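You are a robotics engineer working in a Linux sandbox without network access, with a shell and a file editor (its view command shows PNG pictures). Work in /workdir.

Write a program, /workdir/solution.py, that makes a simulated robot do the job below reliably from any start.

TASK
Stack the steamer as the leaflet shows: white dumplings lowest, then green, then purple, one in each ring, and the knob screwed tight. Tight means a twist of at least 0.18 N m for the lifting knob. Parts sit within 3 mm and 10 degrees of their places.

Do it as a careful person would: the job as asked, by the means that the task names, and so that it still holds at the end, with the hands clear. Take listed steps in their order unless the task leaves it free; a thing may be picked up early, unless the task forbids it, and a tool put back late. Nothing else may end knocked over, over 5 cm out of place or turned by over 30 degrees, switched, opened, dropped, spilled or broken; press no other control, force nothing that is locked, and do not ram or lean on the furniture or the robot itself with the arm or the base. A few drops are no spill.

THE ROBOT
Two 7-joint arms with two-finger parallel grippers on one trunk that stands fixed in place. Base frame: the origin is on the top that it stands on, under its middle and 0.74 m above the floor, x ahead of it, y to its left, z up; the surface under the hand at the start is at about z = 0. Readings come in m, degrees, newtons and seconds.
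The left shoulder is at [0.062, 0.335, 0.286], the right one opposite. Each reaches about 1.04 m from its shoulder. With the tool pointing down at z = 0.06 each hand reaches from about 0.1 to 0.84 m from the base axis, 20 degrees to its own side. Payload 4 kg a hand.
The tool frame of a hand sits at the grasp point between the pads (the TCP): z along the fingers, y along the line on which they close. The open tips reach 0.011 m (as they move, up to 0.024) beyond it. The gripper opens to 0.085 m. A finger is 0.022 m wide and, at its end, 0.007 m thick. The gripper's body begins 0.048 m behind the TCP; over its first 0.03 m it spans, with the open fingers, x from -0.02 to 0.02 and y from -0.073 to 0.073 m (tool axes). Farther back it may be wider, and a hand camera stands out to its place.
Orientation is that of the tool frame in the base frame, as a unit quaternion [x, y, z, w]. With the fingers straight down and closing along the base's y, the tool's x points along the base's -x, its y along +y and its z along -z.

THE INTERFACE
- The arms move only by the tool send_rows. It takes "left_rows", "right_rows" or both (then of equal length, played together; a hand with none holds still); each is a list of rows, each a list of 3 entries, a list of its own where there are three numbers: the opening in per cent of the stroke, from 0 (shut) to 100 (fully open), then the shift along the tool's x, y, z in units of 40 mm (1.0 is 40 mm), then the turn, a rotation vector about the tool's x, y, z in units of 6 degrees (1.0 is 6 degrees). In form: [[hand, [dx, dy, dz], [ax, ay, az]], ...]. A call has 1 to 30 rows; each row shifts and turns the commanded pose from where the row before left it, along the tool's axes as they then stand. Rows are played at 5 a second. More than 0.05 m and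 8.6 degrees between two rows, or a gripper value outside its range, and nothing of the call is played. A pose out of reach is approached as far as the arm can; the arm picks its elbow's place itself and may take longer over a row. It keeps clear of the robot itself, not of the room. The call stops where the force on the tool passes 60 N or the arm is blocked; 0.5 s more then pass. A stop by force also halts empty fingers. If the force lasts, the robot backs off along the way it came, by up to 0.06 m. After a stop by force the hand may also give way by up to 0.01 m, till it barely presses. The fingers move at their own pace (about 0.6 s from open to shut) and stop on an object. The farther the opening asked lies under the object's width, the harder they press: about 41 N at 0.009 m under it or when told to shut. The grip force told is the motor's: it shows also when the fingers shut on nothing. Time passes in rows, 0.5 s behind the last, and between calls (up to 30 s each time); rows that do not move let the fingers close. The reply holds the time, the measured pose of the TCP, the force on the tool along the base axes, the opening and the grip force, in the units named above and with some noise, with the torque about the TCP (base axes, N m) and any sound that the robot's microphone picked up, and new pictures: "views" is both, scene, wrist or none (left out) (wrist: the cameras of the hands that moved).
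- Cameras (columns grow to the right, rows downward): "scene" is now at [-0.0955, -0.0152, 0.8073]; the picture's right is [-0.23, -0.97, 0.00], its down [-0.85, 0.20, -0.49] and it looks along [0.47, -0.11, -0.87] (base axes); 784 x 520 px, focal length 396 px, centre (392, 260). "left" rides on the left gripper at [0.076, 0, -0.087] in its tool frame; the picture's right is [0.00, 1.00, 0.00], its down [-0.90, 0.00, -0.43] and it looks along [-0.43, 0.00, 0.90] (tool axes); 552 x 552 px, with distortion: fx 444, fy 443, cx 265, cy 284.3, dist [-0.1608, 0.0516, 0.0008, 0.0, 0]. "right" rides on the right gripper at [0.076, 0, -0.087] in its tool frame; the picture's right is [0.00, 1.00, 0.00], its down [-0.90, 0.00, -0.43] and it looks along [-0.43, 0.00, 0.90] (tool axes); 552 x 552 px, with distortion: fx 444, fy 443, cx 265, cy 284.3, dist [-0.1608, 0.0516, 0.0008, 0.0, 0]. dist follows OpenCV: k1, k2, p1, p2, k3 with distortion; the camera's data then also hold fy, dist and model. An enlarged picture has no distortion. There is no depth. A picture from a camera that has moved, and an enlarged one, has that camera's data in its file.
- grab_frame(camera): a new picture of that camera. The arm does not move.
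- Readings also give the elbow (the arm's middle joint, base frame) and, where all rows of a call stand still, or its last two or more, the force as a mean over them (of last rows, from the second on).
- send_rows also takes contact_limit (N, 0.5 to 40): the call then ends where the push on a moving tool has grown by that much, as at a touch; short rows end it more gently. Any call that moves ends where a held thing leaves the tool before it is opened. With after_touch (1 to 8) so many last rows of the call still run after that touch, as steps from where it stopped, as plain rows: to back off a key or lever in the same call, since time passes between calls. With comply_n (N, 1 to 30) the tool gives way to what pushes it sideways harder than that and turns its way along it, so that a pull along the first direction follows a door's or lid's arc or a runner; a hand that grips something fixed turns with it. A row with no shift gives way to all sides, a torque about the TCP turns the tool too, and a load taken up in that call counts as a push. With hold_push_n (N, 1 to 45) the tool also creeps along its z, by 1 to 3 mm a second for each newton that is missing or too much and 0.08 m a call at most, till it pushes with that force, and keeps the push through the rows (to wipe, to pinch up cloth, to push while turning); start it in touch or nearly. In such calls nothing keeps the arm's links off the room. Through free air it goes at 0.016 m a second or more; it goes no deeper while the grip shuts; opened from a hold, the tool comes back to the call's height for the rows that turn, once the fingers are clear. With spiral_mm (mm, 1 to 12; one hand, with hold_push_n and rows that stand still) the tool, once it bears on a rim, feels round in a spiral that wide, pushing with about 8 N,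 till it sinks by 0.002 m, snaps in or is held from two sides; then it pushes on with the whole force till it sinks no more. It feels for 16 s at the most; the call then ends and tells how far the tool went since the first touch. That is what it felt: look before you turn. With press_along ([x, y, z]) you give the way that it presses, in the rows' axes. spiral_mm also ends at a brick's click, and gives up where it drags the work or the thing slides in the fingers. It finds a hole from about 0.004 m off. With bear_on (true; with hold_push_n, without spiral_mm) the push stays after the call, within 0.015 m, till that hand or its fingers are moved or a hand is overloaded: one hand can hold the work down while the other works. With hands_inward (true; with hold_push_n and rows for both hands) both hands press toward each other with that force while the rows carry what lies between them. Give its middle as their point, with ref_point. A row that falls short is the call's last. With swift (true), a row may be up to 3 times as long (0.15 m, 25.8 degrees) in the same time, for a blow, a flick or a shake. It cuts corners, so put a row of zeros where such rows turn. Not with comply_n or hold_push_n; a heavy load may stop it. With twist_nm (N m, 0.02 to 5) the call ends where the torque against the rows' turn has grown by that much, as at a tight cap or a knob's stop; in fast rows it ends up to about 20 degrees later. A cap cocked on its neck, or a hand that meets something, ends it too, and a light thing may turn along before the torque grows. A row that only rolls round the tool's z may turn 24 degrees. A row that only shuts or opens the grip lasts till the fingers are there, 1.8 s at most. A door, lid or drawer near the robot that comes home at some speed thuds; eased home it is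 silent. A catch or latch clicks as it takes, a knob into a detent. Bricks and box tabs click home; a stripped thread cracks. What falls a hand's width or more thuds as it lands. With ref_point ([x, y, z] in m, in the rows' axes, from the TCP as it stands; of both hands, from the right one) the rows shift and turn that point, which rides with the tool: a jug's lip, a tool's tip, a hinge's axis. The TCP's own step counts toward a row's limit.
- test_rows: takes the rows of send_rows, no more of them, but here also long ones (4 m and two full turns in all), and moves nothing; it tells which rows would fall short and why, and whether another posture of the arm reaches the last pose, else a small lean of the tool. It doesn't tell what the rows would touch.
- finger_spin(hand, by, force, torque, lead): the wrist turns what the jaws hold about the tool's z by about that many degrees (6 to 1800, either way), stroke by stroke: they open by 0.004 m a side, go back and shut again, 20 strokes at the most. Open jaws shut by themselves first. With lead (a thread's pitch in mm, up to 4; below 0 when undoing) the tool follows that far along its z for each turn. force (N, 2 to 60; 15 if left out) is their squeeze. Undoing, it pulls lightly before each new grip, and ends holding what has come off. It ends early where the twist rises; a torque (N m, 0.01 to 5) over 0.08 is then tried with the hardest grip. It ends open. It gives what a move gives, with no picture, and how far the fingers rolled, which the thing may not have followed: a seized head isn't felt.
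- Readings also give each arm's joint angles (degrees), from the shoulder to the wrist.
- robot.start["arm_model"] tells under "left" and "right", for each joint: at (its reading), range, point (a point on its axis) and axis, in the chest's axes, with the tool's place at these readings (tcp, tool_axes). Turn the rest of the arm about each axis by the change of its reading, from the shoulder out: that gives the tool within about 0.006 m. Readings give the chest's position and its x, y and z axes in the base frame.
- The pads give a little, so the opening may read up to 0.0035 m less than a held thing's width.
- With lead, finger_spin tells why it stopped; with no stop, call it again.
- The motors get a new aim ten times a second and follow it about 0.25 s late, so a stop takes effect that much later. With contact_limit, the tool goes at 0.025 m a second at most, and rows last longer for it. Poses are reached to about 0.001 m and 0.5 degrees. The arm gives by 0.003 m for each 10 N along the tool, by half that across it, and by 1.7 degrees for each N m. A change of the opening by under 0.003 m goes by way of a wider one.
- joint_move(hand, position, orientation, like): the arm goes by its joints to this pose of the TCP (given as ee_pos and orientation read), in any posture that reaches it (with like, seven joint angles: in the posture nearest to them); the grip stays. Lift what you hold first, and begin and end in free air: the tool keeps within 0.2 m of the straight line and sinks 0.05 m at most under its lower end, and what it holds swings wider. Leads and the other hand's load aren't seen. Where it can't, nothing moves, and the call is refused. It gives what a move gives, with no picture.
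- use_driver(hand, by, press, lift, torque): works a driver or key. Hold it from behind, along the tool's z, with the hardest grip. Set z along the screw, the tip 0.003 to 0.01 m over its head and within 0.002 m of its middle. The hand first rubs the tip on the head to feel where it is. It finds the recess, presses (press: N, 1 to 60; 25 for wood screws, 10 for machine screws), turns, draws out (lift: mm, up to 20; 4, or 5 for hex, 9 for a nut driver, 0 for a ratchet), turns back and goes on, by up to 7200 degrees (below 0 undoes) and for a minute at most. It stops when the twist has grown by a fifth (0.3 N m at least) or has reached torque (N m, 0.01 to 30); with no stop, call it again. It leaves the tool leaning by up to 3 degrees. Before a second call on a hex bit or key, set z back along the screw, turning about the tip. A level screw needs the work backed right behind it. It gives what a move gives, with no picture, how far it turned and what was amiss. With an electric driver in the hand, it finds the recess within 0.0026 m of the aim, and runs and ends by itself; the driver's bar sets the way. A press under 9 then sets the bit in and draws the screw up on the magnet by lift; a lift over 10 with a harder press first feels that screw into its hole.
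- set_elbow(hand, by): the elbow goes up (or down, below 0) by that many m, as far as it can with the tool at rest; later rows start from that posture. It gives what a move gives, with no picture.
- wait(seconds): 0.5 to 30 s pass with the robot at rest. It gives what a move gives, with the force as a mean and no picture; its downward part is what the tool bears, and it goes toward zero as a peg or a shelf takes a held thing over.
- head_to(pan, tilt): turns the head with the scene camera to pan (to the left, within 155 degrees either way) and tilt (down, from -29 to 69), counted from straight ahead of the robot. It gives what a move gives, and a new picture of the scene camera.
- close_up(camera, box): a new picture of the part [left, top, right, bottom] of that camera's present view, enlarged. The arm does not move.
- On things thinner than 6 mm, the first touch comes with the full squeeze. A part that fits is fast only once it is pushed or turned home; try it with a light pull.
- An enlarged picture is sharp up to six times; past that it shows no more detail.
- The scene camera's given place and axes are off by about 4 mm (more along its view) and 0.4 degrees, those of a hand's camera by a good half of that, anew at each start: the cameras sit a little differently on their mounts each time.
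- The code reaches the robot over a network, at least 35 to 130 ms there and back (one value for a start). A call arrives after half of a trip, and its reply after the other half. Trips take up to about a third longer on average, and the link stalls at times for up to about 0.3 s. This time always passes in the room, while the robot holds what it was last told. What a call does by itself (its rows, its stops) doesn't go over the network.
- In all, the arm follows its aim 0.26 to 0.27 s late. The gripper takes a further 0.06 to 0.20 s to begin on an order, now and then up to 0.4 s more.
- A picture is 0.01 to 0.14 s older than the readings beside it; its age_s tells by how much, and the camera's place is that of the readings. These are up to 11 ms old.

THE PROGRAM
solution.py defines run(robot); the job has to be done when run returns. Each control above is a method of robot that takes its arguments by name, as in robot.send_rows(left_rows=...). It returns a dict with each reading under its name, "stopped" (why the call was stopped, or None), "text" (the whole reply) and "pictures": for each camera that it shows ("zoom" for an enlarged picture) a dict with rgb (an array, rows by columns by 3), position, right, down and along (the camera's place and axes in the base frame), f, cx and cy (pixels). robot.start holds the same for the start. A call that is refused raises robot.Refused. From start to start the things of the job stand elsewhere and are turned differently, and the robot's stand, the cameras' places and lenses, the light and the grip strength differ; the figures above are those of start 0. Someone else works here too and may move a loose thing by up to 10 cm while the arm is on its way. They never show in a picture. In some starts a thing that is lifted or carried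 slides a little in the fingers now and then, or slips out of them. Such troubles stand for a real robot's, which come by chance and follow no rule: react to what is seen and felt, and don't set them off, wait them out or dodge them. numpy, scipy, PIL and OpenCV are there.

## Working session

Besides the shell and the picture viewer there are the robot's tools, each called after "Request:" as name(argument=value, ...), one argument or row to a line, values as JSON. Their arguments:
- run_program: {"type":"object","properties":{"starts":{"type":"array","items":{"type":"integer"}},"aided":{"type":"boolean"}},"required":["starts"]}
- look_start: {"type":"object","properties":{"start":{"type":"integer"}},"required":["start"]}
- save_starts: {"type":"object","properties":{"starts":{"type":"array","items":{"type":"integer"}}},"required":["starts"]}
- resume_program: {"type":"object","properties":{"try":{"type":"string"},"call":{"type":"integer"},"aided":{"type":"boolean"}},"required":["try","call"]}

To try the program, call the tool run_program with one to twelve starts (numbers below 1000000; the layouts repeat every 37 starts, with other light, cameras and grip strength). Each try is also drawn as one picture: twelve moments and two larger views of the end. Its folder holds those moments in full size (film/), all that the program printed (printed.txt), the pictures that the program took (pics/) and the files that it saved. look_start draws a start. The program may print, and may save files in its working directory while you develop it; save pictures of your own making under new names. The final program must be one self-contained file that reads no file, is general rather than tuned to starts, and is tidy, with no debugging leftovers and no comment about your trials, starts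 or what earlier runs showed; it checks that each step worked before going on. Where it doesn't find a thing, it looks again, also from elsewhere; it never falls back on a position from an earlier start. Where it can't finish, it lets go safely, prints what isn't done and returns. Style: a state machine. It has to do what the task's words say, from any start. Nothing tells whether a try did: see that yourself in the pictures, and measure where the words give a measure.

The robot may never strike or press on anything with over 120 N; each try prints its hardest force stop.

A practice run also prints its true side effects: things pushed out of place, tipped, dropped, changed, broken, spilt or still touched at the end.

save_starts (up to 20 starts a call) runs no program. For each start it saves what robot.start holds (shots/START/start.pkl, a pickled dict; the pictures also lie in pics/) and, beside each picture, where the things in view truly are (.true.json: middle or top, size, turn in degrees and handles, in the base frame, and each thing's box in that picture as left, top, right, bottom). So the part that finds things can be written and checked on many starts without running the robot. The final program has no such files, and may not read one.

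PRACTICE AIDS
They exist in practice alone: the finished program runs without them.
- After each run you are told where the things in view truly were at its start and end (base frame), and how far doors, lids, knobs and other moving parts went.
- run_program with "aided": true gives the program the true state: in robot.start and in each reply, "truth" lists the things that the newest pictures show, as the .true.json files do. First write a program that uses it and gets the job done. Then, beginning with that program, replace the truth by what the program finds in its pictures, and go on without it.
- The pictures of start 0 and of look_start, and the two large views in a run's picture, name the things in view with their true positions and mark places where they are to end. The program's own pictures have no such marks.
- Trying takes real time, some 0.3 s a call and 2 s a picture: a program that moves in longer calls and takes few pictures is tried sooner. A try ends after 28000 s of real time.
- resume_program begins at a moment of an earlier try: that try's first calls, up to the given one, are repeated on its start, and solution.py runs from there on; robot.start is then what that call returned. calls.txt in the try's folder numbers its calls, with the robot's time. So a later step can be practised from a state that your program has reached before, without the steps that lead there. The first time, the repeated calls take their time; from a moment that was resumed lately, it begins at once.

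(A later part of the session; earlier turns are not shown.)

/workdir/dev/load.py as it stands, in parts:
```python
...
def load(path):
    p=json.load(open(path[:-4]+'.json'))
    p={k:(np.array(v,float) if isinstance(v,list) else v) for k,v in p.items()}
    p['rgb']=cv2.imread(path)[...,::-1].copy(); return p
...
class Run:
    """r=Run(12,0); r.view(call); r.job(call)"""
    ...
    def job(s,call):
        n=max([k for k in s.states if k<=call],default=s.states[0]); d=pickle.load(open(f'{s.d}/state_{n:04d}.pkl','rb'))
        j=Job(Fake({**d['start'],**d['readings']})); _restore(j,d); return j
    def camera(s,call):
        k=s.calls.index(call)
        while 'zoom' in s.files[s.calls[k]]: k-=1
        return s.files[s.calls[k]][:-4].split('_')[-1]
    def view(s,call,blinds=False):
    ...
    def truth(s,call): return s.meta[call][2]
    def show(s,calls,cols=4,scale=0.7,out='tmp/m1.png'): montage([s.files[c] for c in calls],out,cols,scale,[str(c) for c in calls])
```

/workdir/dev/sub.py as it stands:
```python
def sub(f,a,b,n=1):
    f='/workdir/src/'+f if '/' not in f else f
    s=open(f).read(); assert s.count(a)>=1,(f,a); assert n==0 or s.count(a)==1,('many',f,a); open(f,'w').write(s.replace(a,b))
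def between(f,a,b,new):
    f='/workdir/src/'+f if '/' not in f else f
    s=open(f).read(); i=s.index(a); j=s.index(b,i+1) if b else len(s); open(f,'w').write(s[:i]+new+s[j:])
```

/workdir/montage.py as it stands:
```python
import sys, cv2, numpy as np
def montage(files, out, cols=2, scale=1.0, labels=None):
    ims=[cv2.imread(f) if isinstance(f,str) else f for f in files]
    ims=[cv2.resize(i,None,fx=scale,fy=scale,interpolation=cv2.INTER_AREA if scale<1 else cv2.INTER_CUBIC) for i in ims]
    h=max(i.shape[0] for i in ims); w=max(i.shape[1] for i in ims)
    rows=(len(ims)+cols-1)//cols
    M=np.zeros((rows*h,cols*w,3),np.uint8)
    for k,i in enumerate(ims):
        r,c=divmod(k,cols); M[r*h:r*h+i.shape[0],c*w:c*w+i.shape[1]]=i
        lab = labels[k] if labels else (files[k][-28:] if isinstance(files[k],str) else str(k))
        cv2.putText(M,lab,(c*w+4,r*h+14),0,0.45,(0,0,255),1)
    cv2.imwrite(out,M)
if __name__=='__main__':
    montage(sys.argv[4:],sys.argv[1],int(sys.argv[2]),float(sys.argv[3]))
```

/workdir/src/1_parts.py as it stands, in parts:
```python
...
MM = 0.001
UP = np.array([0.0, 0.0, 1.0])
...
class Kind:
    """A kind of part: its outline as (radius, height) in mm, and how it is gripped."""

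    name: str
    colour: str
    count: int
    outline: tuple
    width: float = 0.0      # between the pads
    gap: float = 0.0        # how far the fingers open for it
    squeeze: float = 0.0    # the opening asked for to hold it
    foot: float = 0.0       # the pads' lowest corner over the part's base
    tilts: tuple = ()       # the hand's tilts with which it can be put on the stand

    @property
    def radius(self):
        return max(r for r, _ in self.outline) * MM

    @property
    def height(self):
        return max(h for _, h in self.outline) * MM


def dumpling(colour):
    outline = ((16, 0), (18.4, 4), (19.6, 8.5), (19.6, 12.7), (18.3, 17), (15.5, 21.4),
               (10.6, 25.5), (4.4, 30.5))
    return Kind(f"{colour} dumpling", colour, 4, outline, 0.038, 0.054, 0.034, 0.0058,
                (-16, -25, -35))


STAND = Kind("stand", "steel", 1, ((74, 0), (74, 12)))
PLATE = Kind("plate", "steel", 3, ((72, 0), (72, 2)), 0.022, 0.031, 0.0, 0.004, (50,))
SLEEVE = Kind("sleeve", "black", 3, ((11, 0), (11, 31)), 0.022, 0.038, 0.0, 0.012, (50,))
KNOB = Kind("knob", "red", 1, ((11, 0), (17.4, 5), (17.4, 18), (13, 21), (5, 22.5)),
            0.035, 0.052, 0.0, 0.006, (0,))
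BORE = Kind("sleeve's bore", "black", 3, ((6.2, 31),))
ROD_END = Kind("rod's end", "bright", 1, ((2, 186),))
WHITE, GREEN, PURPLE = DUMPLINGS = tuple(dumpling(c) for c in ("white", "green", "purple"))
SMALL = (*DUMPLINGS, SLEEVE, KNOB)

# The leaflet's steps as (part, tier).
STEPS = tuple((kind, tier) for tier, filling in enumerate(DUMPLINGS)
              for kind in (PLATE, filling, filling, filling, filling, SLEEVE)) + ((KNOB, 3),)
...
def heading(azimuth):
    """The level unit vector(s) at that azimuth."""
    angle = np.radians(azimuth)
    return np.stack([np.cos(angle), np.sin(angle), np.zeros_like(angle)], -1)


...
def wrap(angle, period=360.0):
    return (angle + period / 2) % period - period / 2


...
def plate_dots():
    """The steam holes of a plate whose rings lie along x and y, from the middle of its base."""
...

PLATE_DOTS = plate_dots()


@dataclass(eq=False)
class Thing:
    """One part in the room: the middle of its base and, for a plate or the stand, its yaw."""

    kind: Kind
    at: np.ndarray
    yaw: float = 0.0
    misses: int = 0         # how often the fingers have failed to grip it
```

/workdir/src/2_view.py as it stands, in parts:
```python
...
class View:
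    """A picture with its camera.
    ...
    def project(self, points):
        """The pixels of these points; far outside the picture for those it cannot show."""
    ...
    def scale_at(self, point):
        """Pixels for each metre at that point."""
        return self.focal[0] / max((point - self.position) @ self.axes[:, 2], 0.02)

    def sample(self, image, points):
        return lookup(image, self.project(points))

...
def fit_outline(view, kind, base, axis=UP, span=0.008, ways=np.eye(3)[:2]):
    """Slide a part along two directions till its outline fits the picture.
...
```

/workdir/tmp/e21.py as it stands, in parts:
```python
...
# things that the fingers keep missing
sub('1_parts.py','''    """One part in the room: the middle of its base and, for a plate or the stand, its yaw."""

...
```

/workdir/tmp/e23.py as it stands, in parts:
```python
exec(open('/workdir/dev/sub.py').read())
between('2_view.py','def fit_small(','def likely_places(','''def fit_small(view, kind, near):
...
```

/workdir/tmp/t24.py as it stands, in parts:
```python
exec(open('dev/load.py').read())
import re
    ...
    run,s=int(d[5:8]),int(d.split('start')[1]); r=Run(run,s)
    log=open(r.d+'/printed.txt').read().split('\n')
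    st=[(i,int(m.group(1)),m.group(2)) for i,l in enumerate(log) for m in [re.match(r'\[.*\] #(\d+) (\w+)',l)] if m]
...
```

```bash
cd /workdir && cat > tmp/t25.py <<'EOF'
exec(open('dev/load.py').read())
import re,ast
ims=[];lab=[];DS=[]
for s in (12,9,4):
    r=Run(28,s); j=r.job(10**6)
    for l in open(r.d+'/printed.txt'):
        if not l.startswith('DROP'): continue
        n=int(l.split()[1]); T=ast.literal_eval(l[l.index('[{'):])[0]; c=np.array(T['centre'])
        cs=[k for k in r.calls if n-1<=k<=n+8 and 'zoom' not in r.files[k]][:2]
        for k in cs:
            v=r.view(k); DS.append(dict(id=(s,k),pic=v.picture,mount=j.body.mounts[r.camera(k)],tint=v.tint,robot=v.robot,T=T))
            if T['tilt']==0: continue
            p=v.project(c); h=int(0.04*v.scale_at(c))
            im=cv2.getRectSubPix(v.picture['rgb'][...,::-1].copy(),(2*h,2*h),(float(p[0]),float(p[1]))); ims.append(cv2.resize(im,(200,200),interpolation=cv2.INTER_CUBIC)); lab.append(f"{s}/{k} t{T['tilt']}")
montage(ims,'tmp/m1.png',6,1.0,lab); pickle.dump(DS,open('tmp/drops.pkl','wb'))
EOF
python tmp/t25.py; grep -n -B14 -A3 "blocked" runs/028_start4/printed.txt | cut -c1-220 | head -80
```

```text
44-[ 207.8] #146 approach 
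45-    sight 149 True [ 0.4152 -0.0124  0.004 ] d [ 1.9304 -4.2997] ('white du', [0.415, -0.011, 0.019], -178.0, 0)
46-[ 209.9] #149 grasp 
47-    sight 151 True [ 0.4168 -0.0144  0.004 ] d [ 1.6255 -1.9923] ('white du', [0.415, -0.011, 0.019], -178.0, 0)
48-   c 153 send_rows right [0.422, -0.0198, 0.0351] F [0.3, -0.3, 0.6] M [0.03, 0.02, 0.01] op 0.0542 0.1  {} 
49-DROP 162 white dumpling 110 0.08 [ 0.4168 -0.0144  0.004 ] [{'name': 'white dumpling', 'centre': [0.427, -0.019, 0.019], 'size': [0.04, 0.04, 0.03], 'yaw': -99.0, 'tilt': 143, 'foot_top_z': [-0.009, 0.046]}]
50-NO WAY green dumpling 75
51-[ 231.3] #165 approach 
52-    sight 168 True [ 0.0938 -0.1795  0.    ] d [0.7929 1.279 ] ('purple d', [0.091, -0.18, 0.015], 74.0, 0)
53-[ 235.8] #168 grasp 
54-    sight 170 True [ 0.0925 -0.1802  0.    ] d [-1.2379 -0.7234] ('purple d', [0.091, -0.18, 0.015], 74.0, 0)
55-   c 172 send_rows right [0.096, -0.1737, 0.0318] F [-0.4, -0.3, -0.8] M [0.01, -0.03, 0.0] op 0.0544 0.1  {} 
56-   gap 177 right [ 0.568 -0.004  0.825  0.866  0.916  0.467  0.492]
57-   LEANT 177 [('the right upper arm leant on something, up to 56 N', '')]
58:   c 177 send_rows right [0.0936, -0.1729, 0.2267] F [1.0, 0.2, -0.5] M [-0.02, -0.01, 0.03] op 0.0851 0.0 stopped in row 5 (right hand): the arm was blocked (upper arm on somet {'the right upper arm leant on somethin
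59:TROUBLE Hindered('stopped in row 5 (right hand): the arm was blocked (upper arm on something outside); the commanded pose is now the measured one')
60-   gap 179 right [0.567 0.002 0.83  0.865 0.915 0.484 0.505]
61-   LEANT 179 [('the right upper arm leant on something, up to 65 N', '')]
62:   c 179 send_rows right [0.0921, -0.1728, 0.2618] F [-0.3, 0.4, 0.4] M [0.02, 0.05, 0.0] op 0.0851 0.1 stopped in row 3 (right hand): the arm was blocked (upper arm on somet {'the right upper arm leant on something, 
63:[ 252.7] #179 recover stopped in row 3 (right hand): the arm was blocked (upper arm on something outside); the commanded pose is now the measured one
64-[ 252.7] #179 inspect 
65-[ 261.4] #185 measure_rod 
66-    stand [0.3531 0.139  0.    ] -1.0 [('steamer ', [0.353, 0.139, 0.093], 89.0, 0)]
--
93-    sight 247 True [ 0.1413 -0.0846  0.    ] d [0.0569 0.4483] ('white du', [0.14, -0.083, 0.015], -175.0, 0)
94-   c 249 send_rows right [0.1473, -0.0864, 0.031] F [-0.9, 0.0, 0.0] M [0.03, -0.06, 0.01] op 0.0545 0.1  {} 
95-DROP 258 white dumpling 45 0.1 [ 0.1413 -0.0846  0.    ] [{'name': 'white dumpling', 'centre': [0.156, -0.09, 0.02], 'size': [0.04, 0.04, 0.03], 'yaw': 164.0, 'tilt': 38, 'foot_top_z': [-0.007, 0.047]}]
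96-NO WAY green dumpling 95
97-[ 371.3] #261 approach 
98-    sight 264 True [ 0.205  -0.1579  0.004 ] d [ 1.7287 -0.012 ] ('purple d', [0.134, -0.163, 0.015], -135.0, 0)
99-[ 373.6] #264 grasp 
100-    sight 266 True [ 0.2055 -0.1572  0.004 ] d [0.444  0.7035] ('purple d', [0.134, -0.163, 0.015], -135.0, 0)
101-   c 271 send_rows right [0.2114, -0.1534, 0.0354] F [-0.7, -0.6, -0.2] M [0.03, -0.01, 0.02] op 0.054 0.1  {} 
102-DROP 280 purple dumpling 30 0.12 [ 0.2055 -0.1572  0.004 ] [{'name': 'purple dumpling', 'centre': [0.134, -0.163, 0.015], 'size': [0.04, 0.04, 0.03], 'yaw': -135.0, 'tilt': 0, 'foot_top_z': [0.0, 0.03]}]
103-NO WAY white dumpling 110
104-NO WAY green dumpling 85
105-NO WAY purple dumpling 20
106-                                                                                                                                                                                                                        
107:END stacked 0 clock 409.0 stopped in row 3 (right hand): the arm was blocked (upper arm on something outside); the commanded pose is now the measured one
```

View /workdir/tmp/m1.png

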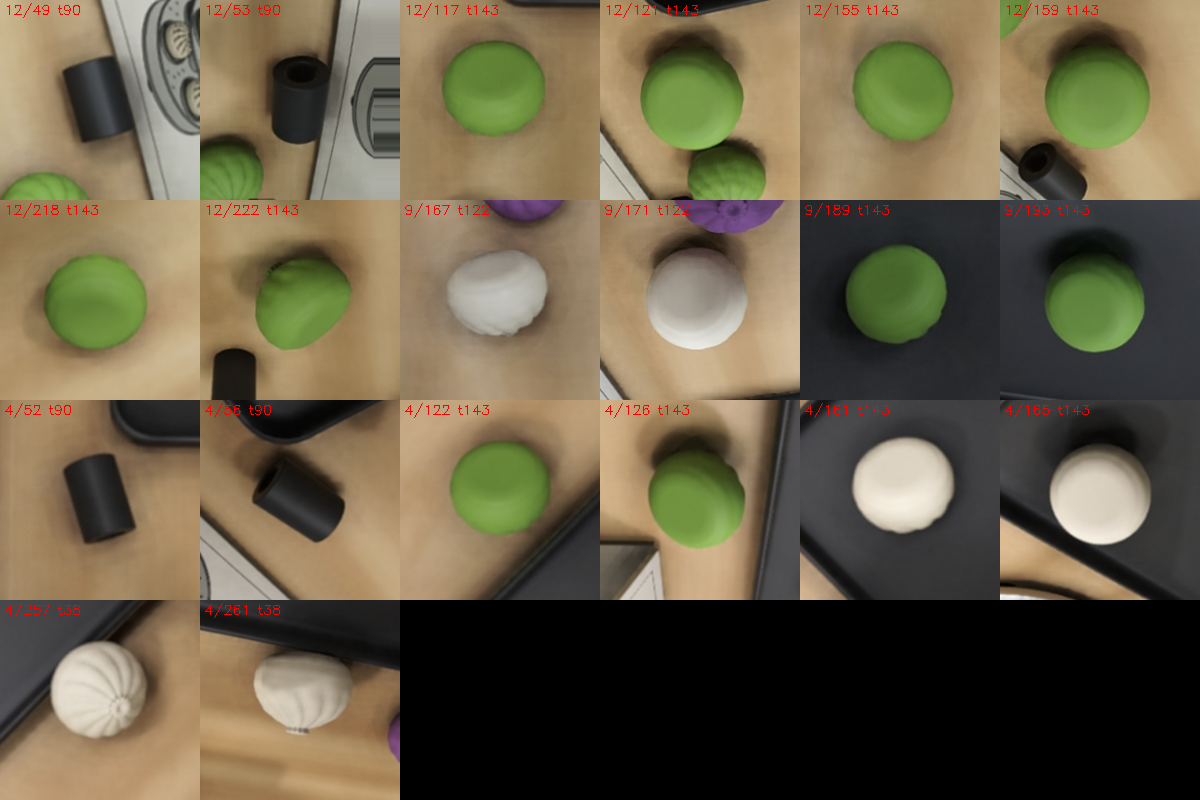

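```bash
cd /workdir && cat > tmp/t26.py <<'EOF'
exec(open('dev/load.py').read())
DS=pickle.load(open('tmp/drops.pkl','rb'))
def resting(kind,lean,yaw):
    up,out=np.cos(np.radians(lean)),np.sin(np.radians(lean))
    waist=np.mean([h for r,h in kind.outline if r*MM==kind.radius])*MM
    lowest=min(h*up-r*out for r,h in kind.outline)*MM
    return -waist*out*heading(yaw)-lowest*UP, up*UP+out*heading(yaw)
K={'spacer sleeve':SLEEVE,**{k.name:k for k in DUMPLINGS}}
for a,b in zip(DS[::2],DS[1::2]):
    T=a['T']; kind=K[T['name']]; c=np.array(T['centre']); fl=0.004 if c[2]>0.0185 and T['tilt']!=38 else 0
    V=[View(d['pic'],d['mount'],d['tint'],d['robot']) for d in (a,b)]
    if min(v.sample(v.clear,c[None])[0] for v in V)<0.5: continue
    t=time.process_time(); res={}
    for lean in ((0,90) if kind is SLEEVE else (0,122,143)):
        for yaw in (np.arange(0,360,15.) if lean else [0.]):
            off,axis=resting(kind,lean,yaw)
            res[lean,yaw]=[fit_outline(v,kind,np.array([c[0],c[1],fl])+off,axis)[1] for v in V]
    best=max((k for k in res if k[0]),key=lambda k:np.mean(res[k])); opp=max((k for k in res if k[0] and abs(wrap(k[1]-best[1]))>60),key=lambda k:np.mean(res[k]))
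    print(a['id'],T['name'][:6],T['tilt'],'upright',np.round(res[0,0.],2),'best',best[0],int(best[1]),np.round(res[best],2),'other',opp[0],int(opp[1]),np.round(res[opp],2),'cpu %.1f'%(time.process_time()-t))
EOF
python tmp/t26.py
```

```text
(12, 49) spacer 90 upright [0.5  0.45] best 90 90 [0.96 0.79] other 90 270 [0.96 0.79] cpu 0.2
(12, 92) white  0 upright [0.88 0.57] best 143 195 [0.94 0.41] other 143 30 [0.92 0.42] cpu 0.3
(12, 117) green  143 upright [0.9  0.46] best 143 90 [0.94 0.8 ] other 143 15 [0.86 0.72] cpu 0.3
(12, 136) purple 0 upright [0.86 0.68] best 122 15 [0.87 0.63] other 143 135 [0.8  0.63] cpu 0.3
(12, 155) green  143 upright [0.9  0.46] best 143 60 [0.95 0.9 ] other 143 135 [0.87 0.68] cpu 0.3
(12, 199) white  0 upright [0.82 0.88] best 143 90 [0.94 0.72] other 143 15 [0.93 0.56] cpu 0.3
(12, 218) green  143 upright [0.9  0.52] best 143 150 [0.94 0.86] other 143 300 [0.91 0.57] cpu 0.3
(9, 73) spacer 0 upright [0.98 0.11] best 90 0 [0.45 0.1 ] other 90 180 [0.45 0.1 ] cpu 0.2
(9, 99) white  0 upright [1.   0.95] best 143 15 [1.   0.68] other 143 225 [1.   0.65] cpu 0.3
(9, 134) green  0 upright [0.95 0.74] best 143 240 [0.89 0.52] other 143 15 [0.87 0.52] cpu 0.3
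(9, 167) white  122 upright [0.68 0.61] best 122 90 [0.9  0.95] other 143 15 [0.65 0.87] cpu 0.3
(9, 189) green  143 upright [0.87 0.43] best 143 45 [0.91 0.85] other 143 330 [0.87 0.82] cpu 0.3
(9, 213) purple 0 upright [0.94 0.76] best 143 90 [0.91 0.61] other 143 300 [0.91 0.6 ] cpu 0.3
(9, 234) white  0 upright [0.99 0.89] best 143 75 [0.98 0.67] other 143 285 [0.98 0.62] cpu 0.3
(9, 253) purple 0 upright [0.95 0.8 ] best 143 45 [0.86 0.53] other 143 270 [0.84 0.54] cpu 0.4
(4, 52) spacer 90 upright [0.61 0.32] best 90 105 [0.98 0.71] other 90 285 [0.98 0.71] cpu 0.2
(4, 78) spacer 0 upright [0.84 0.91] best 90 150 [0.55 0.77] other 90 330 [0.55 0.77] cpu 0.2
(4, 103) white  0 upright [0.99 0.94] best 143 90 [0.99 0.69] other 143 300 [0.99 0.61] cpu 0.3
(4, 122) green  143 upright [0.92 0.68] best 143 180 [0.9  0.79] other 143 105 [0.88 0.54] cpu 0.3
(4, 142) purple 0 upright [0.89 0.67] best 122 240 [0.89 0.57] other 143 75 [0.85 0.59] cpu 0.3
(4, 161) white  143 upright [0.84 0.62] best 143 150 [0.98 0.99] other 143 75 [0.83 0.9 ] cpu 0.3
(4, 213) white  0 upright [0.97 0.94] best 143 135 [0.97 0.72] other 143 345 [0.97 0.68] cpu 0.3
(4, 237) purple 0 upright [0.95 0.72] best 143 90 [0.9  0.65] other 143 300 [0.91 0.63] cpu 0.3
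(4, 257) white  38 upright [0.92 0.69] best 143 285 [0.94 0.63] other 143 60 [0.94 0.62] cpu 0.3
(4, 279) purple 0 upright [0.95 0.74] best 143 300 [0.9  0.65] other 143 90 [0.89 0.65] cpu 0.3
```

```bash
cd /workdir && cp -r src src_v25 && cat dev/sub.py && cat > tmp/e1.py <<'EOF'
exec(open('/workdir/dev/sub.py').read())
# ---- parts
sub('1_parts.py','''    tilts: tuple = ()       # the hand's tilts with which it can be put on the stand
''','''    tilts: tuple = ()       # the hand's tilts with which it can be put on the stand
    leans: tuple = ()       # how far from upright it can come to rest after a fall
''')
sub('1_parts.py','''        return max(h for _, h in self.outline) * MM

''','''        return max(h for _, h in self.outline) * MM

    @property
    def waist(self):
        """The height of its widest part."""
        return np.mean([h for r, h in self.outline if r * MM == self.radius]) * MM

    def resting(self, lean, yaw):
        """Its base, counted from the spot under its waist, and its axis when it leans towards `yaw`."""
        up, out = np.cos(np.radians(lean)), np.sin(np.radians(lean))
        lowest = min(h * up - r * out for r, h in self.outline) * MM
        return -self.waist * out * heading(yaw) - lowest * UP, up * UP + out * heading(yaw)

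    def waist_height(self, lean):
        base, axis = self.resting(lean, 0.0)
        return (base + self.waist * axis)[2]

    def ways_to_rest(self, step):
        """Upright and each way of lying, as (lean, yaw)."""
        return [(0, 0.0), *product(self.leans, np.arange(0.0, 360.0, step))]

''')
sub('1_parts.py','''                (-16, -25, -35))''','''                (-16, -25, -35), (122, 143))''')
sub('1_parts.py','''0.012, (50,))
KNOB''','''0.012, (50,), (90,))
KNOB''')
sub('1_parts.py','''0.006, (0,))''','''0.006, (0,), (90, 180))''')
sub('1_parts.py','''PLATE_DOTS = plate_dots()
''','''PLATE_DOTS = plate_dots()
RING_DOTS = PLATE_DOTS[:16] - PLATE_DOTS[:16].mean(0)
''')
between('1_parts.py','''    """One part in the room: the middle''','''    misses: int = 0''','''    """One part in the room: the spot under its middle, its yaw, and its lean towards that yaw."""

    kind: Kind
    at: np.ndarray
    yaw: float = 0.0
    lean: float = 0.0
    doubtful: bool = False  # it may have fallen over, and has not been looked at for that
''')
EOF
sed -n 1,30p dev/sub.py >/dev/null; python tmp/e1.py; sed -n '/^class Thing/,$p' src/1_parts.py
```

```text
def sub(f,a,b,n=1):
    f='/workdir/src/'+f if '/' not in f else f
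    s=open(f).read(); assert s.count(a)>=1,(f,a); assert n==0 or s.count(a)==1,('many',f,a); open(f,'w').write(s.replace(a,b))
def between(f,a,b,new):
    f='/workdir/src/'+f if '/' not in f else f
    s=open(f).read(); i=s.index(a); j=s.index(b,i+1) if b else len(s); open(f,'w').write(s[:i]+new+s[j:])
class Thing:
    """One part in the room: the spot under its middle, its yaw, and its lean towards that yaw."""

    kind: Kind
    at: np.ndarray
    yaw: float = 0.0
    lean: float = 0.0
    doubtful: bool = False  # it may have fallen over, and has not been looked at for that
    misses: int = 0         # how often the fingers have failed to grip it
```

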